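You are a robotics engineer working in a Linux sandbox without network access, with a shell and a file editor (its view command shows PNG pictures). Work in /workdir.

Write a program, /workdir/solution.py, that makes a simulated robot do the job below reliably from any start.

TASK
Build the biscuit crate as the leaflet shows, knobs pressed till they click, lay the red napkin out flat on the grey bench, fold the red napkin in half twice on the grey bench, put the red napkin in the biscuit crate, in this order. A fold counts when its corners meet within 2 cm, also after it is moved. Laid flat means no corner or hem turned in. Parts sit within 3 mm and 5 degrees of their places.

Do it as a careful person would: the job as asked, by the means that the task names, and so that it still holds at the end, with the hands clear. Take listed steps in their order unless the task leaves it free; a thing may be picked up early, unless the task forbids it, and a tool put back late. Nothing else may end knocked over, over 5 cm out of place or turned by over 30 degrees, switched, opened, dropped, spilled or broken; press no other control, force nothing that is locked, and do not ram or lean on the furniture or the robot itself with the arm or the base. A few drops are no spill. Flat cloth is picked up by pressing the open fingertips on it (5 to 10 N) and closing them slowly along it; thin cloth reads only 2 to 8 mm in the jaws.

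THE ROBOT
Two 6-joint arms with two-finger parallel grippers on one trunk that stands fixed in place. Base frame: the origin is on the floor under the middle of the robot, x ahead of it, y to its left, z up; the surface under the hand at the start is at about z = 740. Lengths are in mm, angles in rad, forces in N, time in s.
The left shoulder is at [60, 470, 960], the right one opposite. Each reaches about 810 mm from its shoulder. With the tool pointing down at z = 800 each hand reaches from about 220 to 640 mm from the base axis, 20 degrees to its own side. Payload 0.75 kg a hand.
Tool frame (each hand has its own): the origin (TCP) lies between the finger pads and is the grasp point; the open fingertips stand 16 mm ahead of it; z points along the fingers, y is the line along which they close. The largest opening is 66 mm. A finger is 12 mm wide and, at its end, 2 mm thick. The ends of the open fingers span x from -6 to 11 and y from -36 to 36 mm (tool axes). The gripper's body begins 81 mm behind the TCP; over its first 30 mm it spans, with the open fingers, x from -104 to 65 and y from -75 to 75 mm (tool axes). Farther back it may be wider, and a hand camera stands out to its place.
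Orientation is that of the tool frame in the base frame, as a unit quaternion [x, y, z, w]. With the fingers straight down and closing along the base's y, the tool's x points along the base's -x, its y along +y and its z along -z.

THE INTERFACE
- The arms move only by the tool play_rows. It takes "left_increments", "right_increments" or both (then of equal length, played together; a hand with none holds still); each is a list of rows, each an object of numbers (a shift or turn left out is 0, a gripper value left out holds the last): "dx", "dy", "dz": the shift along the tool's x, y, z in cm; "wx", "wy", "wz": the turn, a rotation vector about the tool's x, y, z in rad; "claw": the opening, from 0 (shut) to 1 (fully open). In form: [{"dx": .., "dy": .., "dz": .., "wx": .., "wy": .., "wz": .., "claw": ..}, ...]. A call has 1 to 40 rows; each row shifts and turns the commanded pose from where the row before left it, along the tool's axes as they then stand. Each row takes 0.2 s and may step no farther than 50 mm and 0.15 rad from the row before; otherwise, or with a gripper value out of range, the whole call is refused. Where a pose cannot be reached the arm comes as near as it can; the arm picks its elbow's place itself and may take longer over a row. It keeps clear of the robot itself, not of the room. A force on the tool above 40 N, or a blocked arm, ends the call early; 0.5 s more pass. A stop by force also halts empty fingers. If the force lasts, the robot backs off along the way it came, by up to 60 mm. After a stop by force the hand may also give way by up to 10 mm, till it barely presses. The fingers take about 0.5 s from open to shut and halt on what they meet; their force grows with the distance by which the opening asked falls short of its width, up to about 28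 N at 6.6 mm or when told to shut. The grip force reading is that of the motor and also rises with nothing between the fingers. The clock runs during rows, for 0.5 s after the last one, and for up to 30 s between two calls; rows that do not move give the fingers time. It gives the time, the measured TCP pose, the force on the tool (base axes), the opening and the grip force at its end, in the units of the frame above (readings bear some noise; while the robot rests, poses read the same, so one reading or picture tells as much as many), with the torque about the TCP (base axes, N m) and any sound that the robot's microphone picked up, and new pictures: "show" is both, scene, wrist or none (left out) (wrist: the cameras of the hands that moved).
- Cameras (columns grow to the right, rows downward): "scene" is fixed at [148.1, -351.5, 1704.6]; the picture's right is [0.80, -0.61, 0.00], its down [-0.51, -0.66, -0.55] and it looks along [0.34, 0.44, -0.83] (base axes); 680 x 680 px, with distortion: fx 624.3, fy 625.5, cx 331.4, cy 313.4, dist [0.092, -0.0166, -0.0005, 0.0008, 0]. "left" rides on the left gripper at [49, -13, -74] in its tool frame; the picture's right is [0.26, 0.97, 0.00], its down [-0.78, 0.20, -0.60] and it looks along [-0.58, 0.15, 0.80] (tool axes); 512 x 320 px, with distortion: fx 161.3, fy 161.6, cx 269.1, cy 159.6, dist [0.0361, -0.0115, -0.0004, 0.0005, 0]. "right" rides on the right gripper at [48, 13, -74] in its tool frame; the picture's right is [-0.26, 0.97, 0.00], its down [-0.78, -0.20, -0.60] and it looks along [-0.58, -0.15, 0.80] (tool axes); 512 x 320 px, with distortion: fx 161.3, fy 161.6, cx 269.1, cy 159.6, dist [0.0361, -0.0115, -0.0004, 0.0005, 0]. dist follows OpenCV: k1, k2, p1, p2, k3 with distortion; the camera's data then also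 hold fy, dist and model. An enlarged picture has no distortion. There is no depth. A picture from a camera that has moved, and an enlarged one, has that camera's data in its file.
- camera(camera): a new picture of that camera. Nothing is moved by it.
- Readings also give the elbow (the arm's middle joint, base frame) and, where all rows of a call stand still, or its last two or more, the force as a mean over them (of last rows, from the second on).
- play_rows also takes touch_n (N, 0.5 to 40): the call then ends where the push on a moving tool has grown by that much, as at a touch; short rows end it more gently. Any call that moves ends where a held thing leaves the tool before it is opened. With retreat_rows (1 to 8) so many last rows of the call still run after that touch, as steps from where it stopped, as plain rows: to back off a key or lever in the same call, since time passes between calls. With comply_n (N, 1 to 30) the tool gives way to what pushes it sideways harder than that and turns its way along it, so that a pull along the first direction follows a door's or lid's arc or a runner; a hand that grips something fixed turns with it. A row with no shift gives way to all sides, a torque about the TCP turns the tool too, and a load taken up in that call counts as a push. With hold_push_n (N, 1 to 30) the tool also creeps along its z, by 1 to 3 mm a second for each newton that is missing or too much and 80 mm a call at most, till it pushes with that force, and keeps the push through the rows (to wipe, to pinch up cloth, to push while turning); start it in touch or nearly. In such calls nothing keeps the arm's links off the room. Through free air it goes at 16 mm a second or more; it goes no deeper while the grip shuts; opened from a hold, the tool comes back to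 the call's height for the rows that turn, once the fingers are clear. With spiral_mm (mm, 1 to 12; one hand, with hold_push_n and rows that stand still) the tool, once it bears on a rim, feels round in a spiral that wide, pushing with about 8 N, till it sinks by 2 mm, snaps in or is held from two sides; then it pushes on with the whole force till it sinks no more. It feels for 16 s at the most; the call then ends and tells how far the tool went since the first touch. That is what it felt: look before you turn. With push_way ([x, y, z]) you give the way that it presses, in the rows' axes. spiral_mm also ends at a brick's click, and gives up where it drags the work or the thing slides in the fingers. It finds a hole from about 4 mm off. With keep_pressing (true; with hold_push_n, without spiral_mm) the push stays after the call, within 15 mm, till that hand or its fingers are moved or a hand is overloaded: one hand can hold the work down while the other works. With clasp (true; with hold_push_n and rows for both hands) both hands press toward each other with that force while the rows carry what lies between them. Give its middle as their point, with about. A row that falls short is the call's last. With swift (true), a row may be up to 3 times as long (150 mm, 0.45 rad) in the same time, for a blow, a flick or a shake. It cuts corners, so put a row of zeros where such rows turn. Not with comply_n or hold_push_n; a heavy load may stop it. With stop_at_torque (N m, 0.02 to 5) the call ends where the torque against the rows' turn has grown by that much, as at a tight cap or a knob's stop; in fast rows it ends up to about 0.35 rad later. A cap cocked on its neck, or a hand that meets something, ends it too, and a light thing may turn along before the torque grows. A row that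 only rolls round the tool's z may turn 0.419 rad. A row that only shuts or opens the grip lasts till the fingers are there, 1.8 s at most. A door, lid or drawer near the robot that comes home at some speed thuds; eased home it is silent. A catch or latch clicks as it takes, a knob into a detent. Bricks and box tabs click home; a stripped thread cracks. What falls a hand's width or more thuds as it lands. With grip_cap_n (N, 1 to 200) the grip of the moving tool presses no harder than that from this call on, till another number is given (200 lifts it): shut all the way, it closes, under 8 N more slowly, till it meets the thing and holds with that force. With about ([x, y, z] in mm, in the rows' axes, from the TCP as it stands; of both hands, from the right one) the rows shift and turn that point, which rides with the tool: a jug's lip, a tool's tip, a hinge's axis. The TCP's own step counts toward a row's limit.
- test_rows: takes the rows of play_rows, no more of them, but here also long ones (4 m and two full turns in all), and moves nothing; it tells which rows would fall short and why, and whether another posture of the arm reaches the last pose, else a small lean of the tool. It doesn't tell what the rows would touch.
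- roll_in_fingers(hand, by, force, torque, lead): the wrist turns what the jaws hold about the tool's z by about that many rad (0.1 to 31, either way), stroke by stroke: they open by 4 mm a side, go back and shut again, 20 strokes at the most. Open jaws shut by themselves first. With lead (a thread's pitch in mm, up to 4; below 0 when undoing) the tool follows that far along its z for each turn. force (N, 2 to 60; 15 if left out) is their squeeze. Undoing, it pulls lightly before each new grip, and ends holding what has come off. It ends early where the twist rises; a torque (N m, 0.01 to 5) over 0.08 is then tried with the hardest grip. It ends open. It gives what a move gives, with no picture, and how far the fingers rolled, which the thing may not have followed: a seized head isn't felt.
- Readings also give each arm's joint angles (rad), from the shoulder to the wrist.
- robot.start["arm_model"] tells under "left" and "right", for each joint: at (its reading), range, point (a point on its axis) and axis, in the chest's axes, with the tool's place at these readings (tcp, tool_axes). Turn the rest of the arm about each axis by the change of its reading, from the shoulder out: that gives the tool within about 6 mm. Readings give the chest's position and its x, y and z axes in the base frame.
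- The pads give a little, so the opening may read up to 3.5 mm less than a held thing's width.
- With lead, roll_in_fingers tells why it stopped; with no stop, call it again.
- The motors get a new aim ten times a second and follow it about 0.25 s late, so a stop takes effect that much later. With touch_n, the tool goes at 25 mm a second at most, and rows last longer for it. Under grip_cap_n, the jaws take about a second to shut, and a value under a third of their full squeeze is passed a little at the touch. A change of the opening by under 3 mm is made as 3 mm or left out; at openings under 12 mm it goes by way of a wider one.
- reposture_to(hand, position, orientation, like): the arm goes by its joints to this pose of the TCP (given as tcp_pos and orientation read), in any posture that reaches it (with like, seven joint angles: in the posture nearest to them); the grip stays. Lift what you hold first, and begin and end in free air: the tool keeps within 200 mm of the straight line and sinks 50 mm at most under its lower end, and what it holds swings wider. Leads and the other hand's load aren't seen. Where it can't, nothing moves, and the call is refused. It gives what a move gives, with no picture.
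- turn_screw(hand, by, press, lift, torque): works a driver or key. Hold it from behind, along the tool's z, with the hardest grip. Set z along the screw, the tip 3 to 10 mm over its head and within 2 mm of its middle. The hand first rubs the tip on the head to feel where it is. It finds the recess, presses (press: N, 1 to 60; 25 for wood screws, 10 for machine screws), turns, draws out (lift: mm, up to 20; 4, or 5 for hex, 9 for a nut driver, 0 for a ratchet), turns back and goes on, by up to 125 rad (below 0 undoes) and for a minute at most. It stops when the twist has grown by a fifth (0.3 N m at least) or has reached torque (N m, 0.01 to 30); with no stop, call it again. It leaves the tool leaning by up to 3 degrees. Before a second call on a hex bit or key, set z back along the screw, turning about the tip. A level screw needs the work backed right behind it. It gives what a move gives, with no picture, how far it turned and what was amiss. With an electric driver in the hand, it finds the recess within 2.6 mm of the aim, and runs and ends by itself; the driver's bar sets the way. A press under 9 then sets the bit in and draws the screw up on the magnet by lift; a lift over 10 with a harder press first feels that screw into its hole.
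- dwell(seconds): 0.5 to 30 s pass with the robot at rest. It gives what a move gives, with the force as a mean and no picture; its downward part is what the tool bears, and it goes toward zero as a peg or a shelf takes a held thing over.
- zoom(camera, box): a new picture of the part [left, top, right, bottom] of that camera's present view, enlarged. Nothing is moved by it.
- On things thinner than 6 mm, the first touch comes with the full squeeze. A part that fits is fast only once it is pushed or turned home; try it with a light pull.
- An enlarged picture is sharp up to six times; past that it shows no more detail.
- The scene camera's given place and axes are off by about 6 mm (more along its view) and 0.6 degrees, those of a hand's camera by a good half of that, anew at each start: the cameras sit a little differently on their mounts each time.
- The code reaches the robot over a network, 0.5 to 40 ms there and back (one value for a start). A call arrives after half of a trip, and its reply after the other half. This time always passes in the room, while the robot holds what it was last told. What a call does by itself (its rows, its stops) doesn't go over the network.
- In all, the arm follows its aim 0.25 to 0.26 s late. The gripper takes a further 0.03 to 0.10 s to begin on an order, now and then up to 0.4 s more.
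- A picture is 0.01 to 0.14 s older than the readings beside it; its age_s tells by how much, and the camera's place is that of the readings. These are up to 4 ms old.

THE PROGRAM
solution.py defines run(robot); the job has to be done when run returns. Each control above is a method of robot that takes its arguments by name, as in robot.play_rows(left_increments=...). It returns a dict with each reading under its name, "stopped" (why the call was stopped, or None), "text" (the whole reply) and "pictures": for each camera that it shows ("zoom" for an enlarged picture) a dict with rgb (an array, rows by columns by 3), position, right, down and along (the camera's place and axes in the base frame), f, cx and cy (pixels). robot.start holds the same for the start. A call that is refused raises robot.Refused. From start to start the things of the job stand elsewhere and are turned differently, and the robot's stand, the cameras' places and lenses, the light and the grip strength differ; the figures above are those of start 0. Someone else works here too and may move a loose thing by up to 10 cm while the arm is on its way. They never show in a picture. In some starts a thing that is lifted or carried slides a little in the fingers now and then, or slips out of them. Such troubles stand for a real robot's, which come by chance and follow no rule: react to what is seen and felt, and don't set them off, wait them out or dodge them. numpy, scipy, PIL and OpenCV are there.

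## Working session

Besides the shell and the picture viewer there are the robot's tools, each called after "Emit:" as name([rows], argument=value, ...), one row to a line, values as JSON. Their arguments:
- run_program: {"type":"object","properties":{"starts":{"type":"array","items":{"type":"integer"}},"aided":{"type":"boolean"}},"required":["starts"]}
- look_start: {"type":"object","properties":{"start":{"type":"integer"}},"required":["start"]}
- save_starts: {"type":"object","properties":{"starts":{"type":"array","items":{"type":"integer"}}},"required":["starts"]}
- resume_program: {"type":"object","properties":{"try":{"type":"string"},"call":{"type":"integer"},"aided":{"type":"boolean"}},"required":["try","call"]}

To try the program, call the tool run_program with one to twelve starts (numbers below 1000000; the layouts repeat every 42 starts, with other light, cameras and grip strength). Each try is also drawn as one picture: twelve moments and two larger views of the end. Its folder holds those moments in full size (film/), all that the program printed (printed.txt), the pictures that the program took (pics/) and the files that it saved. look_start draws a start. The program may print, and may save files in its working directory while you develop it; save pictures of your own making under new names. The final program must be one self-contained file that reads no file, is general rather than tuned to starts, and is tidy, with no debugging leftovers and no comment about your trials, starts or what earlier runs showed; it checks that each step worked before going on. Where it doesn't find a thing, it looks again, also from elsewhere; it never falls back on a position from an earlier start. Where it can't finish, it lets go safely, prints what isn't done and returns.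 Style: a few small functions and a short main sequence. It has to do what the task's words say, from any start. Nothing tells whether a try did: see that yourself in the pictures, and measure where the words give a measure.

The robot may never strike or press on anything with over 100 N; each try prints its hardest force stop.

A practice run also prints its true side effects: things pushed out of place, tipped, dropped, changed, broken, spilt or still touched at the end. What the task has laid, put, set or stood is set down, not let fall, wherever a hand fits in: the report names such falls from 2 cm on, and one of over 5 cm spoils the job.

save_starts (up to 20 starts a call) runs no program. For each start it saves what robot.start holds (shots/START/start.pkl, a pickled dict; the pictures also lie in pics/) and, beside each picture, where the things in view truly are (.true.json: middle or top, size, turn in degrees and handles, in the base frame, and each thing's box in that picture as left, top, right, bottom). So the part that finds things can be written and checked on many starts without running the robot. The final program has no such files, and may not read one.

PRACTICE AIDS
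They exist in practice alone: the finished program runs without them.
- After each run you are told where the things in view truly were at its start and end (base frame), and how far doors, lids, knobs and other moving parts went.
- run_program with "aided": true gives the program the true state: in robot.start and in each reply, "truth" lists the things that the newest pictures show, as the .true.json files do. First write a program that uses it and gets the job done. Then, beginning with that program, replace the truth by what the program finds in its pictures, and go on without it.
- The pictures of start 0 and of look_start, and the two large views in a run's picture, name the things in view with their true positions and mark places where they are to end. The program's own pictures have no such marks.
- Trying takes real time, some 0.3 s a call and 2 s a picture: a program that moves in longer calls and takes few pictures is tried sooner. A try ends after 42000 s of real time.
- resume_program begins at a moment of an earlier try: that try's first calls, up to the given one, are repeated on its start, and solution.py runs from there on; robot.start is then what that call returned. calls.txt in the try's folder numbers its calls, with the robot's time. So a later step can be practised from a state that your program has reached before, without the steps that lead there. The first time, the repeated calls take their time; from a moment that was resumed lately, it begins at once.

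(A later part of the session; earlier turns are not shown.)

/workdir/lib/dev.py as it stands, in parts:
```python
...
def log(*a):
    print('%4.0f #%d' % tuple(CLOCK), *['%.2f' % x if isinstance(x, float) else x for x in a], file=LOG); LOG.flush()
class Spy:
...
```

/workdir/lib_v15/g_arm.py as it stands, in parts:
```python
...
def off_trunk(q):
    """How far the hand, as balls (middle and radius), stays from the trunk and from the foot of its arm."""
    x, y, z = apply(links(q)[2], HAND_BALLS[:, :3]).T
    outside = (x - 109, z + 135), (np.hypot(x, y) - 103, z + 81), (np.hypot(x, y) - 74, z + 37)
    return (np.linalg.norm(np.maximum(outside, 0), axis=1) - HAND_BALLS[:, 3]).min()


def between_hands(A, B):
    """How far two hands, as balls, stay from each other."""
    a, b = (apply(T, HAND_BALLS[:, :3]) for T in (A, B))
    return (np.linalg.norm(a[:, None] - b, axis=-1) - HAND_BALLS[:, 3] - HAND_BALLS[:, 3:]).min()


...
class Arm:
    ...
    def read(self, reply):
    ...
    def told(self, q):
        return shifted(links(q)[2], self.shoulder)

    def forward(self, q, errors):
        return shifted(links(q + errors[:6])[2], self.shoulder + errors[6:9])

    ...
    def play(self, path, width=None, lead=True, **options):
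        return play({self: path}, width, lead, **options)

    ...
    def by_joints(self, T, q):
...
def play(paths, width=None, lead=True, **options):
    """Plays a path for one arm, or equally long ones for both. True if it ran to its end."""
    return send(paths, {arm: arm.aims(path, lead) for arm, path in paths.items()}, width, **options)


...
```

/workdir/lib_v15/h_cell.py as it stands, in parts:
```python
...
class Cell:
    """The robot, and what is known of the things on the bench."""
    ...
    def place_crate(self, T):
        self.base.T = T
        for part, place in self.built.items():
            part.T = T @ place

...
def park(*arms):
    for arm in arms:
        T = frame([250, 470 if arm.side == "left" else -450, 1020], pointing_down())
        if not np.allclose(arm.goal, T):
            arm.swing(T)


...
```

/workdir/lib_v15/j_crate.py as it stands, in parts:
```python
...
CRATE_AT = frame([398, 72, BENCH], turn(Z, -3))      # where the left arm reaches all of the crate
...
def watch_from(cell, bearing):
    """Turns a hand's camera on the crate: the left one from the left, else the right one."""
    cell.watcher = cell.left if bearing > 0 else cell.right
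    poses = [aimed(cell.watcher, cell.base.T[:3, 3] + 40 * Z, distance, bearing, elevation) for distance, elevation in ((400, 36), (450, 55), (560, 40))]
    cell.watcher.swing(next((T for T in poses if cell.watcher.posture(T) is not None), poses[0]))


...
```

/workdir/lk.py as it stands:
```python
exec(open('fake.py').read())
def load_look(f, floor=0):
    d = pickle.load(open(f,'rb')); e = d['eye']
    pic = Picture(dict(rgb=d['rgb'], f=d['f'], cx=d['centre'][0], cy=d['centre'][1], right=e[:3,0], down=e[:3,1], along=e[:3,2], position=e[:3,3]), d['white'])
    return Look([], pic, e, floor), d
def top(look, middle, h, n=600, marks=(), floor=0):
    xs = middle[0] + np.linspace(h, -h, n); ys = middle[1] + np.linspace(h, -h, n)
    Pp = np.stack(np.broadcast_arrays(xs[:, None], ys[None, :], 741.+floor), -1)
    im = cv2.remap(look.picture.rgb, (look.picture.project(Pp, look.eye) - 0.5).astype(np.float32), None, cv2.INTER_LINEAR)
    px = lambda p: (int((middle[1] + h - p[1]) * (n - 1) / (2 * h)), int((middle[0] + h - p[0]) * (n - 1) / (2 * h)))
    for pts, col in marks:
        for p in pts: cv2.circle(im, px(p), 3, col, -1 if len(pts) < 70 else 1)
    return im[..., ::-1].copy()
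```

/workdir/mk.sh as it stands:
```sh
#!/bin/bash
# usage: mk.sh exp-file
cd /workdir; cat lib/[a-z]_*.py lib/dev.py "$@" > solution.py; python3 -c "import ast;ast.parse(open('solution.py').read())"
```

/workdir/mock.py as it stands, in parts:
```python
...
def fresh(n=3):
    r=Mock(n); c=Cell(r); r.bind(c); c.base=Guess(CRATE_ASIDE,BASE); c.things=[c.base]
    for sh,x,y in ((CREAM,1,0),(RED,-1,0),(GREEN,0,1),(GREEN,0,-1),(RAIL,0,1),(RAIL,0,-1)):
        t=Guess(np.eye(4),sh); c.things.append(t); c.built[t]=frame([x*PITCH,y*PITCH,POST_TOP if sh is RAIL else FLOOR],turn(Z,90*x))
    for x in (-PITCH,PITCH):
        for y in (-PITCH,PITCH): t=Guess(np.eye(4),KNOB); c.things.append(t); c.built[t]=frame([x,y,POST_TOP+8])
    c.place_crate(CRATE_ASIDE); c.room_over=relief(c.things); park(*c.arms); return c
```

```bash
cd /workdir; grep -c "REFUSED" runs/101_*/log.txt; grep -n "RETRY\|BUILD FAILED\|NO CLICK" runs/101_*/log.txt | grep -v "once more" | cut -c1-200; echo; sed -n 150,172p runs/101_start2/log.txt | cut -c1-220; grep -n -B6 -A8 "finds no way" runs/101_start7/log.txt | cut -c1-220 | head -60; grep -h "errors" runs/101_*/log.txt | cut -c1-120
```

```text
runs/101_start13/log.txt:0
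runs/101_start16/log.txt:0
runs/101_start18/log.txt:0
runs/101_start2/log.txt:21
runs/101_start22/log.txt:0
runs/101_start26/log.txt:0
runs/101_start29/log.txt:0
runs/101_start34/log.txt:0
runs/101_start38/log.txt:18
runs/101_start4/log.txt:0
runs/101_start7/log.txt:8
runs/101_start9/log.txt:0
runs/101_start13/log.txt:341:1028 #775 RETRY stow_napkin the napkin is not neatly folded
runs/101_start13/log.txt:556:1960 #1204 RETRY stow_napkin the napkin is not laid flat
runs/101_start16/log.txt:264: 788 #663 RETRY stow_napkin the right arm cannot reach [ 641. -461.  758.]
runs/101_start16/log.txt:477:1637 #1095 RETRY stow_napkin the napkin is not neatly folded
runs/101_start16/log.txt:579:1979 #1290 RETRY stow_napkin the napkin is not neatly folded
runs/101_start18/log.txt:368:1192 #865 RETRY stow_napkin the napkin is not neatly folded
runs/101_start18/log.txt:479:1589 #1078 RETRY stow_napkin the napkin is not neatly folded
runs/101_start18/log.txt:583:2035 #1286 RETRY stow_napkin the napkin is not laid flat
runs/101_start2/log.txt:281: 772 #698 RETRY fit_knobs the left arm finds no way to [275. -41. 905.]
runs/101_start2/log.txt:453:1334 #997 RETRY stow_napkin the napkin is not neatly folded
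runs/101_start2/log.txt:547:1675 #1174 RETRY stow_napkin the napkin is not neatly folded
runs/101_start2/log.txt:556:1692 #1191 RETRY stow_napkin the napkin is not neatly folded
runs/101_start2/log.txt:565:1708 #1208 RETRY stow_napkin the napkin is not neatly folded
runs/101_start2/log.txt:574:1724 #1225 RETRY stow_napkin the napkin is not neatly folded
runs/101_start2/log.txt:583:1740 #1242 RETRY stow_napkin the napkin is not neatly folded
runs/101_start2/log.txt:607:1801 #1283 RETRY stow_napkin a hand has met something
runs/101_start2/log.txt:661:2024 #1393 RETRY stow_napkin the napkin is not laid flat
runs/101_start26/log.txt:594:2064 #1284 RETRY stow_napkin the napkin is not laid flat
runs/101_start29/log.txt:334: 992 #755 RETRY stow_napkin the napkin is not neatly folded
runs/101_start29/log.txt:497:1574 #1048 RETRY stow_napkin the napkin is not neatly folded
runs/101_start29/log.txt:631:2014 #1282 RETRY stow_napkin the napkin is not neatly folded
runs/101_start34/log.txt:85: 240 #240 RETRY <lambda> a side or a rail is not where it was
runs/101_start34/log.txt:320: 824 #733 RETRY make_room a part of the crate is out of the right arm's reach
runs/101_start34/log.txt:326: 841 #748 RETRY make_room a part of the crate is out of the right arm's reach
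runs/101_start34/log.txt:332: 857 #763 RETRY make_room a part of the crate is out of the right arm's reach
runs/101_start38/log.txt:189: 544 #508 NO CLICK
runs/101_start38/log.txt:455:1525 #1273 RETRY fit_knobs not all knobs are on
runs/101_start38/log.txt:579:2002 #1528 RETRY stow_napkin the napkin is not laid flat
runs/101_start4/log.txt:478:1534 #1075 RETRY stow_napkin the napkin is not neatly folded
runs/101_start4/log.txt:575:1907 #1283 RETRY stow_napkin the napkin is not neatly folded
runs/101_start7/log.txt:172: 484 #467 RETRY fit_knobs the left arm finds no way to [287. -43. 905.]
runs/101_start7/log.txt:346: 861 #776 RETRY fit_knobs not all knobs are on
runs/101_start7/log.txt:482:1102 #973 RETRY fit_knobs not all knobs are on
runs/101_start7/log.txt:483:1102 #973 BUILD FAILED not all knobs are on
runs/101_start7/log.txt:596:1441 #1159 RETRY stow_napkin the napkin is not neatly folded
runs/101_start7/log.txt:713:1850 #1382 RETRY stow_napkin the napkin is not neatly folded
runs/101_start7/log.txt:727:1915 #1420 RETRY stow_napkin the napkin is not laid flat
runs/101_start9/log.txt:406:1275 #933 RETRY stow_napkin the napkin is not neatly folded
runs/101_start9/log.txt:501:1588 #1108 RETRY stow_napkin the napkin is not neatly folded
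runs/101_start9/log.txt:578:1906 #1266 RETRY stow_napkin the napkin is not laid flat

 398 #405 knob [397.2 357.7 770. ] [0.92, 0.38, 0.51, 0.43] [392.4 360.7 768.2] tilt 80.36 179.71
 398 #406 crate 0 0.61 [ 0.3  0.2 -0.1]
 398 #406 rise 2.38
 398 #406 plan 4.89
 409 #410 pick 0.74 [0.4 0.1 0.1] [0.1 0.7 0.3] tool [ 0.8 -0.  -0.6] [-0.6  0.  -0.8]
 411 #411 at l p [385.4 360.7 778.1] err [ 2.5 -0.1  0.2] [-0.3 -0.2  0.3] F [-3.9  1.5  7.5] w 30.80
 413 #412 shut l p [385.8 360.8 778.1] err [ 2.8 -0.   0.2] [-0.1 -0.2  0.2] F [-7.   1.8  4.7] w 20.90
 416 #414 seat [272.7 -38.8 806.6] tool [ 0.5  0.1 -0.9] [0.8 0.3 0.5]
 416 #415    REFUSED swing left [-0.6 -0.2  2.7 -1.3 -0.5  0.9] [-1.4  0.7  1.   0.5  1.4  1.4] it found no way there; nothing moved
 417 #417    REFUSED swing left [-0.6 -0.1  1.9 -1.3 -0.5  0.9] [-0.6 -0.1  1.9 -0.8 -0.   1. ] it found no way there; nothing moved
 417 #418    REFUSED swing left [-0.6 -0.1  1.9 -1.3 -0.5  0.9] [-0.6 -0.1  1.9 -0.4  0.5  1.1] it found no way there; nothing moved
 417 #419    REFUSED swing left [-0.6 -0.1  1.9 -1.3 -0.5  0.9] [-0.6 -0.1  1.9  0.1  0.9  1.3] it found no way there; nothing moved
 417 #420    REFUSED swing left [-0.6 -0.1  1.9 -1.3 -0.5  0.9] [-0.6 -0.1  1.9  0.5  1.4  1.4] it found no way there; nothing moved
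 417 #421    REFUSED swing left [-0.6 -0.1  1.9 -1.3 -0.5  0.9] [-1.4  0.7  1.   0.5  1.4  1.4] it found no way there; nothing moved
 429 #427 == knob 4
 433 #431 spots [304.  378.1 271.9 304.4 393.4 360.1 276.1 231.5]
 440 #437 knob [304.  378.1 754. ] [0.92, 0.32, 0.5, 0.28] [302.6 374.  757.1] tilt 82.04 -74.52
 440 #438 crate 0 0.64 [ 0.1 -0.  -0. ]
 440 #438 rise 1.66
 440 #438 plan 4.03
 450 #442 pick 1.00 [ 0.  -0.3  0.1] [ 0.1 -0.  -0.2] tool [-0.1  0.5 -0.9] [-0.2  0.9  0.5]
 453 #443 at l p [305.  363.1 765.8] err [-0.7  0.2  0.3] [ 0.1 -0.   0.2] F [-1.5  0.5  3.5] w 30.80
 455 #444 shut l p [305.2 363.1 765.6] err [-0.5  0.2  0.1] [ 0.1 -0.   0.2] F [-1.1 -0.9  9.2] w 20.90
166- 464 #451   peg 0.62 [0.65, 0.73] moved [ 0.1 -0.  -0.3 -0.2 -0.1 -0. ] off [ 0.4 -0.2 13.7] axis [-0.3  0.1] err [ 0.2 -0.1 -2. ] F [-7.8  8.   2.9]
167- 468 #454   peg 0.61 [0.73, 0.71] moved [ 0.4  0.6  0.4  1.5 -1.2  0. ] off [ 0.1 -1.4  8.5] axis [-1.3 -0.9] err [-0.3 -1.7  7.1] F [-6.2  7.5  9. ]
168- 474 #457   peg 0.64 [0.72, 0.71] moved [ 0.2  1.6  0.6  3.6 -1.2  0. ] off [-0.1 -0.8  2.4] axis [-1.4 -3.3] err [-0.4 -2.3  0.9] F [-0.1  1.4  4.5]
169- 477 #460 press plan 0.23 left [ 0.  -0.1 -1. ] [1.  0.3 0. ]
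170- 477 #461    REFUSED swing left [-0.8  0.7  1.4 -1.2  1.3  2. ] [-1.1  0.7  1.   0.   1.4  0.1] it found no way there; nothing moved
171- 484 #467    REFUSED swing left [-0.6 -0.1  1.9 -0.   1.4  0.1] [-1.1  0.7  1.   0.   1.4  0.1] it found no way there; nothing moved
172: 484 #467 RETRY fit_knobs the left arm finds no way to [287. -43. 905.]
173- 492 #474 == knob 3
174- 494 #478 spots [324.6 402.3 419.7 360.  353.4 217.3]
175- 502 #485 knob [324.6 402.3 754. ] [0.93, 0.48, 0.31, 0.53] [321.  397.5 756.4] tilt 85.87 -155.86
176- 502 #486 crate 0 0.64 [ 0.1 -0.1  0.1]
177- 502 #486 rise 2.51
178- 502 #486 plan 5.64
179- 513 #491 pick 0.78 [-0.4 -1.1  0.9] [-0.2  0.6  0.2] tool [ 0.6  0.3 -0.8] [-0.7 -0.3 -0.6]
180- 515 #492 at l p [316.7 390.8 768.6] err [ 3.2 -2.5  0.9] [-0.4 -0.2 -0.3] F [-2.4  2.4  6.4] w 30.80
  27 #54 errors [ 1.7 -0.1 -0.  -4.9  1.6  0.6] [ 9.1 13.8 -0.4  0.8  0.1  1. ]
  42 #83 errors [ 0.1  0.5 -1.   1.1  0.1  2. ] [ 3.8  4.7  1.2  2.3 -0.8 -2.6]
  28 #54 errors [ 0.2  0.4 -0.1  2.4  0.4 -1.1] [-14.4 -14.2  -0.8  -1.7  -1.3  -0.4]
  42 #83 errors [ 0.5 -0.   0.1  1.1  0.9 -2.4] [  0.3 -12.9  -0.7  -0.6   3.1   1.2]
  31 #56 errors [-0.4  0.1 -0.1  0.4  1.3 -1.9] [12.  -5.2 -0.8 -3.2  4.   0.2]
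  45 #85 errors [-0.9 -0.  -0.1  1.3  0.5  1.1] [ 2.7 -4.  -2.2  1.6 -1.8 -7. ]
  26 #54 errors [ 0.6 -0.   0.  -1.1  2.6 -0.1] [  7.  -10.1  -1.1   6.1   0.9  -5. ]
  40 #83 errors [-0.2 -0.   0.2  0.1  0.8 -1.5] [ 2.1 -7.9 -1.9  2.7 -0.2 -2. ]
  30 #56 errors [-0.1 -0.  -0.3  0.4  1.5 -1.2] [ 2.5  5.7 -1.3  5.1 -0.2 -5. ]
  44 #85 errors [-0.4  0.1 -0.2  2.6 -0.2  0.8] [ 0.6 -0.7  1.5 -0.8 -0.6 -0.6]
  27 #54 errors [-0.2  0.  -0.3  1.4 -1.1 -1.7] [-25.1 -13.2  -2.1   6.9   2.8  -3.3]
  40 #83 errors [ 0.4  0.  -0.3  0.6 -0.2  1. ] [-14.1 -14.4  -2.3  -5.7  -3.1   3.4]
  27 #54 errors [ 0.5  0.1 -0.1  0.1  0.8  0.7] [-16.8 -12.1  -1.2   0.3  -2.4   0.1]
  41 #83 errors [ 0.2 -0.1  0.2  0.7 -0.7 -0.9] [-13.  -11.2  -1.7   7.1   2.   -4.9]
  28 #49 errors [-0.7  0.1  0.2  3.  -1.8 -1.2] [ -5.5 -30.   -1.    0.3   0.7   2. ]
  43 #78 errors [ 0.   0.3 -0.7  0.9 -0.6  5.3] [ -3.  -30.5  -0.5  -0.3   0.8  -0. ]
  32 #56 errors [ 0.4  0.1 -0.4 -3.2 -0.9 -1.3] [11.6  6.4 -0.1  0.8 -0.5 -1.7]
  37 #64 errors [-1.5  0.1 -0.1  1.5  0.6 -0.7] [ 5.5  3.   0.4 -3.5 -0.9  1.7]
  31 #56 errors [-0.3 -0.1  0.2  0.8  0.9  3. ] [13.5 11.3 -1.   0.3  0.4  1.1]
  46 #85 errors [ 0.2  0.2 -0.1 -0.3  0.9  3.6] [12.8  9.   1.  -2.8 -0.4  7.1]
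  27 #54 errors [ 0.4  0.   0.1 -0.7 -1.4  4. ] [-2.6 -9.1 -0.7  0.1 -1.4  7. ]
  42 #83 errors [ 0.9  0.2 -0.  -3.2 -0.8  0.4] [-1.1 -6.7 -1.7 -0.3  2.5  1.3]
  28 #54 errors [ 0.1 -0.1 -0.2 -1.   0.3 -1.9] [ 6.6  3.1 -1.4  1.  -0.5 -4.6]
  43 #83 errors [-0.6 -0.1  0.3  1.2  0.1  2.2] [ 7.   2.1 -2.4 -2.3  1.   2.5]
```

```bash
cd /workdir; sed -n 413,424p runs/101_start2/calls.txt | cut -c1-330; grep -n "REFUSED" runs/101_start38/log.txt runs/101_start7/log.txt | cut -c1-150; cat > t35.py <<'E'
exec(open('mock.py').read())
c=fresh(); c.place_crate(CRATE_AT); watch_from(c,-110)
print(c.right.goal.round(2), c.right.q)
L=c.left
for q in ([-1.1,0.7,1.0,0,1.4,0.1],[-1.4,0.7,1.0,0.5,1.4,1.4],[-1.2,0.7,1.,0.,1.4,-0.1],[-1.3,0.4,1.6,0.7,0.6,-1.2],[-0.6,-0.1,1.9,-0.8,0,1.],[-0.6,-0.1,1.9,.5,1.4,1.4]):
    T=L.told(np.array(q)); print(q, T[:3,3].round(), T[:3,0].round(1), 'hands', round(between_hands(T,c.right.goal)), 'trunk', round(off_trunk(np.array(q))))
E
python3 t35.py
```

```text
413 414.2 s play_rows
414 415.8 s play_rows
415 417.4 s reposture_to
416 418.1 s play_rows
417 419.6 s reposture_to
418 421.6 s play_rows
419 423.9 s play_rows
420 426.9 s play_rows
421 429.2 s play_rows
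422 431.8 s reposture_to
423 432.7 s play_rows
424 432.7 s zoom
runs/101_start38/log.txt:357:1159 #989    REFUSED swing left [-0.1  0.3  1.8  0.1  1.6  0.1] [-1.2  0.9  0.8 -0.3  0.6  0.5] it found no way there; no
runs/101_start38/log.txt:358:1165 #995    REFUSED swing left [-0.6 -0.1  1.9 -0.3  0.6  0.4] [-1.2  0.9  0.8 -0.3  0.6  0.5] it found no way there; no
runs/101_start38/log.txt:369:1203 #1023    REFUSED swing left [-0.1  0.3  1.8  0.1  1.6  0.1] [-1.2  1.   0.8 -0.3  0.6  0.5] it found no way there; n
runs/101_start38/log.txt:370:1208 #1029    REFUSED swing left [-0.6 -0.1  1.9 -0.2  0.6  0.4] [-1.2  1.   0.8 -0.3  0.6  0.5] it found no way there; n
runs/101_start38/log.txt:381:1246 #1057    REFUSED swing left [-0.1  0.3  1.8  0.1  1.6  0.2] [-1.2  1.   0.8 -0.3  0.6  0.5] it found no way there; n
runs/101_start38/log.txt:382:1251 #1063    REFUSED swing left [-0.6 -0.1  1.9 -0.3  0.6  0.5] [-1.2  1.   0.8 -0.3  0.6  0.5] it found no way there; n
runs/101_start38/log.txt:393:1290 #1091    REFUSED swing left [-0.1  0.3  1.8  0.1  1.6  0.2] [-1.2  1.   0.8 -0.3  0.6  0.5] it found no way there; n
runs/101_start38/log.txt:394:1295 #1097    REFUSED swing left [-0.6 -0.1  1.9 -0.3  0.6  0.5] [-1.2  1.   0.8 -0.3  0.6  0.5] it found no way there; n
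runs/101_start38/log.txt:405:1333 #1125    REFUSED swing left [-0.1  0.3  1.8  0.1  1.6  0.2] [-1.2  1.   0.8 -0.3  0.6  0.5] it found no way there; n
runs/101_start38/log.txt:406:1338 #1131    REFUSED swing left [-0.6 -0.1  1.9 -0.3  0.6  0.5] [-1.2  1.   0.8 -0.3  0.6  0.5] it found no way there; n
runs/101_start38/log.txt:417:1376 #1159    REFUSED swing left [-0.1  0.2  1.9  0.1  1.5  0.2] [-1.3  0.9  0.9  0.7  0.6 -0.8] it found no way there; n
runs/101_start38/log.txt:418:1382 #1165    REFUSED swing left [-0.6 -0.1  1.9  0.7  0.6 -0.8] [-1.3  0.9  0.9  0.7  0.6 -0.8] it found no way there; n
runs/101_start38/log.txt:429:1420 #1193    REFUSED swing left [-0.1  0.3  1.8  0.1  1.6  0.2] [-1.2  1.   0.8 -0.3  0.6  0.5] it found no way there; n
runs/101_start38/log.txt:430:1425 #1199    REFUSED swing left [-0.6 -0.1  1.9 -0.3  0.6  0.5] [-1.2  1.   0.8 -0.3  0.6  0.5] it found no way there; n
runs/101_start38/log.txt:441:1464 #1227    REFUSED swing left [-0.1  0.3  1.8  0.1  1.6  0.2] [-1.2  1.   0.8 -0.3  0.6  0.5] it found no way there; n
runs/101_start38/log.txt:442:1469 #1233    REFUSED swing left [-0.6 -0.1  1.9 -0.3  0.6  0.5] [-1.2  1.   0.8 -0.3  0.6  0.5] it found no way there; n
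runs/101_start38/log.txt:453:1507 #1261    REFUSED swing left [-0.1  0.2  1.9  0.1  1.5  0.2] [-1.3  0.9  0.9  0.7  0.6 -0.8] it found no way there; n
runs/101_start38/log.txt:454:1512 #1267    REFUSED swing left [-0.6 -0.1  1.9  0.7  0.6 -0.8] [-1.3  0.9  0.9  0.7  0.6 -0.8] it found no way there; n
runs/101_start7/log.txt:170: 477 #461    REFUSED swing left [-0.8  0.7  1.4 -1.2  1.3  2. ] [-1.1  0.7  1.   0.   1.4  0.1] it found no way there; not
runs/101_start7/log.txt:171: 484 #467    REFUSED swing left [-0.6 -0.1  1.9 -0.   1.4  0.1] [-1.1  0.7  1.   0.   1.4  0.1] it found no way there; not
runs/101_start7/log.txt:184: 520 #496    REFUSED swing left [-0.7 -0.3  2.6 -2.2 -0.7  1.3] [-1.2  0.5  1.6  0.5  1.7  0.5] it found no way there; not
runs/101_start7/log.txt:185: 521 #498    REFUSED swing left [-0.6 -0.1  1.9 -2.2 -0.7  1.3] [-0.6 -0.1  1.9 -1.5 -0.1  1.1] it found no way there; not
runs/101_start7/log.txt:186: 521 #499    REFUSED swing left [-0.6 -0.1  1.9 -2.2 -0.7  1.3] [-0.6 -0.1  1.9 -0.8  0.5  0.9] it found no way there; not
runs/101_start7/log.txt:187: 521 #500    REFUSED swing left [-0.6 -0.1  1.9 -2.2 -0.7  1.3] [-0.6 -0.1  1.9 -0.2  1.1  0.7] it found no way there; not
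runs/101_start7/log.txt:188: 521 #501    REFUSED swing left [-0.6 -0.1  1.9 -2.2 -0.7  1.3] [-0.6 -0.1  1.9  0.5  1.7  0.5] it found no way there; not
runs/101_start7/log.txt:189: 521 #502    REFUSED swing left [-0.6 -0.1  1.9 -2.2 -0.7  1.3] [-1.2  0.5  1.6  0.5  1.7  0.5] it found no way there; not
[[  -0.     -0.97    0.23  316.8 ]
 [  -0.76    0.15    0.63 -150.95]
 [  -0.65   -0.17   -0.74  994.72]
 [   0.      0.      0.      1.  ]] [ 0.74 -0.16  2.15  0.63  0.56 -1.18]
[-1.1, 0.7, 1.0, 0, 1.4, 0.1] [307. -15. 913.] [-0.4  0.9 -0. ] hands 9 trunk 136
[-1.4, 0.7, 1.0, 0.5, 1.4, 1.4] [246. -54. 937.] [0.8 0.3 0.5] hands 10 trunk 115
[-1.2, 0.7, 1.0, 0.0, 1.4, -0.1] [257. -38. 913.] [-0.5  0.9 -0. ] hands -17 trunk 113
[-1.3, 0.4, 1.6, 0.7, 0.6, -1.2] [279. -49. 941.] [-0.6  0.4 -0.7] hands 46 trunk 121
[-0.6, -0.1, 1.9, -0.8, 0, 1.0] [ 486.  179. 1151.] [-0.1  0.3 -1. ] hands 275 trunk 330
[-0.6, -0.1, 1.9, 0.5, 1.4, 1.4] [ 374.  370. 1020.] [0.4 0.8 0.5] hands 337 trunk 214
```

```bash
cd /workdir; cp -r lib lib_v16; cat > exp/wr.py <<'E'


def run(robot):
    robot = Spy(robot); cell = Cell(robot); L = cell.left
    park(*cell.arms)
    A, B, C = np.array([[-0.6, -0.1, 1.9, -1.3, -0.5, 0.9], [-0.6, -0.1, 1.9, -0.4, 0.5, 1.1], [-0.6, -0.1, 1.9, 0.5, 1.4, 1.4]])
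    to = lambda q: log('by joints', q, L.by_joints(L.forward(q, L.errors), q), L.joints)
    to(A); to(B); to(A); to(C); to(A)
    log('play', L.play([L.forward(q, L.errors) for q in np.linspace(L.q, C, 25)] + [L.forward(C, L.errors)] * 2), L.joints, L.stopped)
    A2, C2 = np.array([[-0.6, -0.1, 1.9, -2.2, -0.7, 1.3], [-0.6, -0.1, 1.9, 0.5, 1.7, 0.5]])
    to(A2); to(C2); to(A2)
    log('play', L.play([L.forward(q, L.errors) for q in np.linspace(L.q, C2, 35)] + [L.forward(C2, L.errors)] * 2), L.joints, L.stopped)
    print(open('log.txt').read())
E
./mk.sh exp/wr.py
```

```text
(no output)
```

Emit:
run_program(starts=[2], aided=true)

```text
start 2: the program ran to its end; ended at 42 s after 12 calls; force stops 0; side effects: none; picture: runs/134_start2/film.png
truly, at the start (base frame, mm): crate base middle [460.0, 90.0, 779.0], turned -100.0 degrees; green fir side middle [475.0, 405.0, 773.0], turned 0.0 degrees; red star side middle [475.0, 370.0, 773.0], turned 0.0 degrees; cream arched side middle [475.0, 335.0, 784.0], turned 0.0 degrees; green fir side middle [475.0, 300.0, 773.0], turned 0.0 degrees; handle rail middle [475.0, 486.0, 781.0], turned 0.0 degrees; handle rail middle [475.0, 443.0, 781.0], turned 0.0 degrees; red corner knob middle [286.0, 512.0, 751.0], turned 104.0 degrees; red corner knob middle [305.0, 384.0, 759.0], turned 51.0 degrees; red corner knob middle [274.0, 318.0, 751.0], turned -160.0 degrees; red corner knob middle [280.0, 243.0, 751.0], turned -152.0 degrees; red napkin middle [483.0, -229.0, 757.0], its own corners [[442.0, -255.0, 740.0], [388.0, -229.0, 757.0], [435.0, -199.0, 771.0], [572.0, -304.0, 741.0]], 25% lying open; grey bench top [645.0, 30.0, 740.0], turned 90.0 degrees; biscuit crate top [460.0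, 90.0, 749.0], turned -100.0 degrees; crate parts board middle [450.0, 390.0, 750.0], turned -90.0 degrees
truly, at the end (base frame, mm): crate base middle [460.0, 90.0, 779.0], turned -100.0 degrees; green fir side middle [475.0, 405.0, 773.0], turned 0.0 degrees; red star side middle [475.0, 370.0, 773.0], turned 0.0 degrees; cream arched side middle [475.0, 335.0, 784.0], turned 0.0 degrees; green fir side middle [475.0, 300.0, 773.0], turned 0.0 degrees; handle rail middle [475.0, 486.0, 781.0], turned 0.0 degrees; handle rail middle [475.0, 443.0, 781.0], turned 0.0 degrees; red corner knob middle [286.0, 512.0, 751.0], turned 104.0 degrees; red corner knob middle [305.0, 384.0, 759.0], turned 51.0 degrees; red corner knob middle [274.0, 318.0, 751.0], turned -160.0 degrees; red corner knob middle [280.0, 243.0, 751.0], turned -152.0 degrees; red napkin middle [483.0, -229.0, 757.0], its own corners [[442.0, -255.0, 740.0], [388.0, -229.0, 757.0], [435.0, -199.0, 771.0], [572.0, -304.0, 741.0]], 25% lying open; grey bench top [645.0, 30.0, 740.0], turned 90.0 degrees; biscuit crate top [460.0, 90.0, 749.0], turned -100.0 degrees; crate parts board middle [450.0, 390.0, 750.0], turned -90.0 degrees
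   7 #3 by joints [-0.6 -0.1  1.9 -1.3 -0.5  0.9] True [-0.6 -0.1  1.9 -1.3 -0.5  0.9]
   9 #4 by joints [-0.6 -0.1  1.9 -0.4  0.5  1.1] True [-0.6 -0.1  1.9 -0.4  0.5  1.1]
  11 #5 by joints [-0.6 -0.1  1.9 -1.3 -0.5  0.9] True [-0.6 -0.1  1.9 -1.3 -0.5  0.9]
  14 #6 by joints [-0.6 -0.1  1.9  0.5  1.4  1.4] True [-0.6 -0.1  1.9  0.5  1.4  1.4]
  17 #7 by joints [-0.6 -0.1  1.9 -1.3 -0.5  0.9] True [-0.6 -0.1  1.9 -1.3 -0.5  0.9]
  23 #8 play True [-0.6 -0.1  1.9  0.5  1.4  1.4] None
  26 #9 by joints [-0.6 -0.1  1.9 -2.2 -0.7  1.3] True [-0.6 -0.1  1.9 -2.2 -0.7  1.3]
  30 #10 by joints [-0.6 -0.1  1.9  0.5  1.7  0.5] True [-0.6 -0.1  1.9  0.5  1.7  0.5]
  34 #11 by joints [-0.6 -0.1  1.9 -2.2 -0.7  1.3] True [-0.6 -0.1  1.9 -2.2 -0.7  1.3]
  42 #12 play True [-0.6 -0.1  1.9  0.5  1.7  0.5] None
```

```bash
cd /workdir; grep -n "crate \|TRUTH\|move \|plan inf\|errors" runs/101_start34/log.txt | sed -n 1,200p | awk -F'[ :]+' '$2>480 || $3>480' | cut -c1-120 | tail -42; grep -n "plan " runs/101_start*/log.txt | grep -A0 -B0 "xxxx"; for d in runs/101_*; do grep -A4 "CHECKPOINT built" $d/log.txt >/dev/null; awk '/CHECKPOINT built/{f=1} f&&/ plan [0-9inf]/{print FILENAME, $0; exit}' $d/log.txt; done
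```

```text
205: 562 #524    TRUTH green fir side [349. 352. 776.]
206: 562 #524    TRUTH cream arched side [437. 215. 787.]
207: 562 #524    TRUTH crate base [324. 240. 779.]
208: 562 #524    TRUTH crate parts board [484. 449. 750.]
209: 569 #527    TRUTH red corner knob [287. 478. 751.]
213: 580 #539 crate 0 0.02 [ 0.2 -2.1  0.5]
214: 580 #542 crate 1 0.35 [-0.1  2.1  0.8]
218: 592 #554 crate 0 0.51 [0.5 0.1 0.1]
220: 592 #554 plan inf
226: 609 #567 crate 0 0.52 [-0. -0. -0.]
228: 609 #567 plan inf
234: 625 #580 crate 0 0.50 [-0. -0.  0.]
236: 625 #580 plan inf
242: 641 #593 crate 0 0.50 [-0.  0.  0.]
244: 641 #593 plan inf
250: 658 #606 crate 0 0.49 [-0. -0. -0.]
252: 658 #606 plan inf
258: 674 #619 crate 0 0.49 [ 0.  0. -0.]
260: 674 #619 plan inf
266: 690 #632 crate 0 0.51 [-0. -0. -0.]
268: 690 #632 plan inf
274: 706 #645 crate 0 0.51 [-0. -0.  0.]
276: 706 #645 plan inf
282: 723 #658 crate 0 0.52 [ 0.   0.1 -0. ]
284: 723 #658 plan inf
290: 740 #671 crate 0 0.50 [-0.  -0.1  0. ]
292: 740 #671 plan inf
298: 756 #684 crate 0 0.51 [ 0.  0. -0.]
304: 772 #692    TRUTH red corner knob [286. 480. 769.]
317: 824 #733 crate 0 0.36 [-2.8 -0.6 -0.4]
318: 824 #733 move [  54.4 -614.9   10.1]
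319: 824 #733 plan inf 4.94
320: 824 #733 RETRY make_room a part of the crate is out of the right arm's reach
323: 841 #748 crate 0 0.46 [0.8 0.3 0.1]
324: 841 #748 move [  53.6 -615.2   10. ]
325: 841 #748 plan inf 4.94
326: 841 #748 RETRY make_room a part of the crate is out of the right arm's reach
329: 857 #763 crate 0 0.51 [ 0.1 -0.   0.1]
330: 857 #763 move [  53.4 -615.1   10. ]
331: 857 #763 plan inf 4.94
332: 857 #763 RETRY make_room a part of the crate is out of the right arm's reach
333: 857 #763 FAILED a part of the crate is out of the right arm's reach
runs/101_start13/log.txt  641 #567 plan 0.54 0.08
runs/101_start16/log.txt  727 #627 plan 0.83 0.31
runs/101_start18/log.txt  648 #586 plan 0.66 0.08
runs/101_start2/log.txt  788 #712 plan 0.53 0.08
runs/101_start22/log.txt  724 #632 plan 0.54 0.08
runs/101_start26/log.txt  647 #582 plan 1.26 0.31
runs/101_start29/log.txt  591 #549 plan 0.97 0.31
runs/101_start34/log.txt  824 #733 plan inf 4.94
runs/101_start38/log.txt 1609 #1339 plan 0.29 0.00
runs/101_start4/log.txt  676 #613 plan 0.44 0.00
runs/101_start7/log.txt 1115 #985 plan 0.70 0.08
runs/101_start9/log.txt  846 #707 plan 0.56 0.08
```

```bash
cd /workdir; sed -n 188,212p runs/101_start34/log.txt | cut -c1-200; sed -n 516,528p runs/101_start34/calls.txt; cat t34.py
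```

```text
 535 #507 knob [284.1 461.2 754. ] [0.59, 0.3, 0.25, 0.33] [281.3 466.7 748.2] tilt 99.99 -84.66
 535 #508 crate 0 0.68 [-0.1  0.   0. ]
 535 #508 rise 3.68
 535 #508 plan 7.28
 544 #513 pick 0.48 [0.5 0.3 0.5] [-0.1 -0.2  1.1] tool [-0.2  0.6 -0.8] [-0.  -0.8 -0.6]
 547 #514 at l p [287.3 456.4 760.8] err [ 2.3 -1.3  1. ] [-0.2 -0.3 -0. ] F [-6.7  2.   6.8] w 30.70
 549 #515 shut l p [287.8 456.3 760.5] err [ 2.8 -1.3  0.7] [-0.3 -0.5  0.1] F [-2.4 -0.3  7.1] w 20.80
 550 #516    TRUTH red corner knob [286. 495. 770.]
 552 #517 seat [517.  -41.8 806.6] tool [ 0.2 -0.8 -0.5] [ 0.1 -0.5  0.9]
 555 #518    TRUTH red star side [317.  26. 775.]
 555 #518    TRUTH green fir side [ 418. -102.  775.]
 555 #518    TRUTH green fir side [445. 126. 775.]
 555 #518    TRUTH cream arched side [545.  -2. 786.]
 555 #518    TRUTH crate base [431.  12. 779.]
 558 #522   peg 0.41 [0.14, 0.01] moved [-0.   0.3 -1.8 -2.  -0.4  0. ] off [ 6.5 -2.2 59.1] axis [-0.6  4.3] err [ 6.2 -1.8 35.3] F [-19.5  17.6  29.4]
 562 #524    TRUTH red star side [212. 266. 774.]
 562 #524    TRUTH green fir side [300. 128. 774.]
 562 #524    TRUTH green fir side [349. 352. 776.]
 562 #524    TRUTH cream arched side [437. 215. 787.]
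 562 #524    TRUTH crate base [324. 240. 779.]
 562 #524    TRUTH crate parts board [484. 449. 750.]
 569 #527    TRUTH red corner knob [287. 478. 751.]
 572 #528 == knob 1
 576 #532 spots [226.4 457.9 288.5 447.5 470.9 369.8 490.3 311.3]
 580 #538 knob [226.4 457.9 754. ] [0.0, 0.0, 0.0, 0.0] [239.8 457.9 753. ] tilt 0.00 0.00
516 550.1 s play_rows
517 551.8 s play_rows
518 554.6 s reposture_to
519 556.9 s play_rows
520 557.9 s dwell
521 557.9 s zoom
522 558.0 s zoom
523 559.5 s play_rows
524 562.3 s reposture_to
525 564.6 s play_rows
526 567.0 s play_rows
527 569.3 s play_rows
528 571.8 s play_rows
exec(open('mock.py').read())
c=fresh(); a=c.left
def pose(p,z,x):
    z=unit(np.array(z,float)); x=unit(np.array(x)-z*(z@np.array(x))); return frame(p,np.column_stack([x,np.cross(z,x),z]))
for name,A,B in (('38',pose([421,389,905],[0,.7,-.7],[0,-.7,-.7]),pose([290,-42,905],[-.5,-.6,-.6],[-.4,-.4,.8])),
            ('34',pose([287,456,905],[-.2,.6,-.8],[0,-.8,-.6]),pose([517,-42,905],[.2,-.8,-.5],[.1,-.5,.9]))):
    for nearA in (EASY,np.array([0,0,0,2.5,-1,0]),np.array([0,0,0,-2.5,-1,0])):
        qa,qb=a.posture(A,nearA),a.posture(B)
        if qa is None: continue
        print(name,qa,qb)
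        for q in np.linspace(qa,qb,11):
            T=a.forward(q,a.errors); p=apply(T,HAND_CORNERS); print('   tcp',T[:3,3],'low',p[np.argmin(p[:,2])], 'wrist',links(q)[1]+a.shoulder)
```

```bash
cd /workdir; sed -n 528,610p runs/101_start2/log.txt | cut -c1-190; grep -h PINCHED runs/101_*/log.txt | cut -c1-100 | head -50
```

```text
1612 #1140   plan right 0.04 [ 292.  -123.4  742.    -0.     0.    82. ] -1
1621 #1145   edges (array([283. , 144.2, 741. ]), -6.000000000264006) (array([ 284. , -122.3,  741. ]), -8.000000000352074) [283.5 144.1 741. ] [ 281.6 -121.9  741. ]
1621 #1145   plan left 0.24 [291.4 143.3 742.   -0.    0.   84. ] -1
1621 #1145   plan right 0.04 [ 289.5 -123.   742.    -0.     0.    82. ] -1
1635 #1152   straddle [-0.5  1.2 -0.2  1.7] [-1.8  1.  -0.1  1.7]
1640 #1154    STOP play_rows stopped in row 1 (left hand): the held thing left the tool; the commanded pose is now the measured one
1640 #1155    STOP play_rows stopped in row 1 (right hand): the held thing left the tool; the commanded pose is now the measured one
1641 #1156   clamp [(1.8, 20.1), (2.0, 8.2)]
1643 #1157   SCOOPED 30.00 [1.8, 2.0] [1.8, 1.8] [19.8, 8.2]
1643 #1157 lay out 269.00 [-6, -7]
1649 #1160    NAP hang2 [[216, -166, 770], [227, -146, 1103], [212, 173, 1095], [215, 149, 765]] 0.09 1106.00
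1671 #1170    NAP round [[285, -166, 741], [621, -159, 741], [618, 170, 741], [286, 162, 750]] 1.00 750.00
1671 #1170    squares 64 area 1.05
1671 #1170    flat: ripple 11.04 missing 3.30 short -4.86
1671 #1170 CHECKPOINT flat
1675 #1174    NAP laid1 [[285, -166, 741], [621, -159, 741], [618, 170, 741], [286, 162, 750]] 1.00 750.00
1675 #1174       gaps laid1 [336, 473, 328, 329, 464, 332]
1675 #1174    squares 64 area 1.05
1675 #1174    flat: ripple 11.20 missing 4.50 short -4.84
1675 #1174 RETRY stow_napkin the napkin is not neatly folded
1688 #1187    NAP round [[285, -166, 741], [621, -159, 741], [618, 170, 741], [286, 162, 750]] 1.00 750.00
1688 #1187    squares 64 area 1.05
1688 #1187    flat: ripple 11.19 missing 3.30 short -4.70
1688 #1187 CHECKPOINT flat
1692 #1191    NAP laid1 [[285, -166, 741], [621, -159, 741], [618, 170, 741], [286, 162, 750]] 1.00 750.00
1692 #1191       gaps laid1 [336, 473, 328, 329, 464, 332]
1692 #1191    squares 64 area 1.05
1692 #1191    flat: ripple 11.23 missing 4.50 short -4.90
1692 #1191 RETRY stow_napkin the napkin is not neatly folded
1704 #1204    NAP round [[285, -166, 741], [621, -159, 741], [618, 170, 741], [286, 162, 750]] 1.00 750.00
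1704 #1204    squares 64 area 1.05
1704 #1204    flat: ripple 11.06 missing 3.30 short -4.85
1704 #1204 CHECKPOINT flat
1708 #1208    NAP laid1 [[285, -166, 741], [621, -159, 741], [618, 170, 741], [286, 162, 750]] 1.00 750.00
1708 #1208       gaps laid1 [336, 473, 328, 329, 464, 332]
1708 #1208    squares 64 area 1.05
1708 #1208    flat: ripple 11.20 missing 4.50 short -4.79
1708 #1208 RETRY stow_napkin the napkin is not neatly folded
1720 #1221    NAP round [[285, -166, 741], [621, -159, 741], [618, 170, 741], [286, 162, 750]] 1.00 750.00
1720 #1221    squares 64 area 1.05
1720 #1221    flat: ripple 11.14 missing 3.30 short -4.86
1720 #1221 CHECKPOINT flat
1724 #1225    NAP laid1 [[285, -166, 741], [621, -159, 741], [618, 170, 741], [286, 162, 750]] 1.00 750.00
1724 #1225       gaps laid1 [336, 473, 328, 329, 464, 332]
1724 #1225    squares 64 area 1.05
1724 #1225    flat: ripple 11.27 missing 4.50 short -4.91
1724 #1225 RETRY stow_napkin the napkin is not neatly folded
1736 #1238    NAP round [[285, -166, 741], [621, -159, 741], [618, 170, 741], [286, 162, 750]] 1.00 750.00
1736 #1238    squares 64 area 1.05
1736 #1238    flat: ripple 11.23 missing 3.30 short -4.80
1736 #1238 CHECKPOINT flat
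1740 #1242    NAP laid1 [[285, -166, 741], [621, -159, 741], [618, 170, 741], [286, 162, 750]] 1.00 750.00
1740 #1242       gaps laid1 [336, 473, 328, 329, 464, 332]
1740 #1242    squares 64 area 1.05
1740 #1242    flat: ripple 11.20 missing 4.50 short -4.80
1740 #1242 RETRY stow_napkin the napkin is not neatly folded
1752 #1255    NAP round [[285, -166, 741], [621, -159, 741], [618, 170, 741], [286, 162, 750]] 1.00 750.00
1752 #1255    squares 64 area 1.05
1752 #1255    flat: ripple 11.30 missing 3.30 short -4.82
1752 #1255 CHECKPOINT flat
1756 #1259    NAP laid1 [[285, -166, 741], [621, -159, 741], [618, 170, 741], [286, 162, 750]] 1.00 750.00
1756 #1259       gaps laid1 [336, 473, 328, 329, 464, 332]
1756 #1259    squares 64 area 1.05
1756 #1259    flat: ripple 11.10 missing 3.30 short -4.91
1780 #1268   clamp [(7.3, 5.3), (3.3, 7.7)]
1780 #1268   JAM left 7.30
1784 #1270    STOP play_rows stopped in row 3 (right hand): the held thing left the tool; the commanded pose is now the measured one
1785 #1271   PINCHED [2.4, 3.3] [2.4, 2.9] [3.6, 0.7]
1785 #1272    NAP pinched [[305, -167, 741], [596, -162, 741], [592, 170, 741], [305, 162, 750]] 0.89 785.00
1785 #1272       gaps pinched [291, 443, 329, 332, 436, 287]
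1785 #1273     up l p [447.1 137.3 785.5] err [-2.4  0.6 -2.1] [ 0.2  0.5 -0.2] F [-2.3  0.4 -5.4] w 2.40
1785 #1274     up r p [ 449.5 -153.2  782.4] err [-1.9 -0.6 -3.4] [-0.3  0.4  0.2] F [-0.5 -0.1 -5.8] w 2.90
1791 #1277    NAP hung [[567, -158, 774], [566, -152, 774], [570, 178, 776], [562, 169, 776]] 0.09 942.00
1791 #1277       gaps hung [6, 336, 327, 330, 321, 12]
1798 #1279    NAP down [[498, -160, 741], [501, -157, 741], [499, 175, 749], [499, 171, 741]] 0.51 770.00
1798 #1279       gaps down [4, 335, 331, 332, 328, 9]
1798 #1280     down l p [339.4 146.8 767.7] err [-0.6 -0.5 -2.3] [-0.   0.5 -0.1] F [ 2.4 -1.4  3.5] w 2.40
1798 #1281     down r p [ 341.3 -145.7  769.6] err [-1.  -1.1 -1.7] [-0.   0.3 -0. ] F [ 4.7  6.9 -5.9] w 2.60
1801 #1283    SHORT left hand out of reach, approached as far as the arm can: row 3 (row 3: the arm would meet the robot's body; short by 6.0 mm and 0.0 rad)
1801 #1283 RETRY stow_napkin a hand has met something
1820 #1298    NAP round [[497, -160, 741], [501, -158, 741], [499, 175, 749], [499, 171, 741]] 0.53 749.00
1820 #1298    squares 32 area 0.53
1820 #1298 take best 0.24 left (array([361.5, 169. , 741. ]), -92.00000000026802)
 926 #712   PINCHED [2.6, 2.3] [2.6, 2.3] [2.4, 1.1]
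1003 #756   PINCHED [2.6, 2.6] [4.3, 2.6] [2.7, 1.0]
1532 #1030   PINCHED [2.7, 2.7] [2.7, 2.7] [0.9, 0.5]
1610 #1076   PINCHED [3.6, 2.7] [3.6, 2.5] [4.5, 1.2]
1839 #1201   PINCHED [2.9, 2.7] [2.7, 2.5] [0.9, 0.9]
1919 #1248   PINCHED [3.4, 3.4] [3.4, 3.2] [0.1, 0.3]
1951 #1271   PINCHED [4.4, 2.7] [3.0, 2.5] [1.3, 1.4]
1166 #846   PINCHED [2.7, 2.5] [2.5, 2.5] [0.6, 1.1]
1446 #990   PINCHED [2.5, 2.5] [2.5, 2.5] [1.0, 0.9]
1526 #1036   PINCHED [3.4, 3.8] [3.4, 3.6] [8.9, 0.0]
1561 #1059   PINCHED [3.8, 3.8] [3.6, 2.5] [3.1, 32.8]
1230 #932   PINCHED [2.6, 3.5] [2.4, 2.6] [1.4, 0.8]
1308 #978   PINCHED [2.4, 2.4] [2.4, 2.4] [30.1, 0.5]
1785 #1271   PINCHED [2.4, 3.3] [2.4, 2.9] [3.6, 0.7]
1334 #939   PINCHED [2.4, 2.2] [2.5, 2.2] [1.5, 1.2]
1419 #988   PINCHED [4.1, 3.5] [5.0, 3.2] [3.9, 3.3]
 666 #592   PINCHED [9.4] [12.6] [6.8]
 970 #738   PINCHED [2.4, 2.8] [2.4, 2.4] [1.2, 1.3]
1481 #988   PINCHED [2.4, 2.6] [2.4, 2.4] [1.8, 1.0]
1551 #1031   PINCHED [2.4, 3.4] [2.6, 3.4] [33.0, 1.1]
1912 #1219   PINCHED [2.6, 2.2] [2.4, 2.2] [1.7, 1.6]
1992 #1265   PINCHED [2.4, 4.0] [2.4, 3.6] [33.6, 5.6]
 756 #659   PINCHED [3.8] [3.8] [6.9]
1509 #1056   PINCHED [2.3, 2.5] [2.3, 2.5] [3.0, 1.3]
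1881 #1264   PINCHED [2.5, 2.5] [2.5, 2.5] [1.1, 1.3]
1416 #1140   PINCHED [2.7, 2.7] [2.7, 2.7] [0.8, 0.7]
1744 #1315   PINCHED [2.4, 2.7] [2.4, 2.7] [1.8, 1.1]
1822 #1362   PINCHED [2.7, 2.4] [2.7, 2.7] [27.0, 0.5]
1179 #873   PINCHED [2.6, 2.5] [2.6, 2.6] [0.4, 1.1]
1251 #916   PINCHED [2.9, 2.6] [2.9, 2.6] [28.0, 1.0]
1510 #1057   PINCHED [2.6, 2.6] [2.6, 2.6] [1.6, 1.5]
1581 #1099   PINCHED [2.5, 2.6] [2.5, 2.5] [0.1, 0.9]
```

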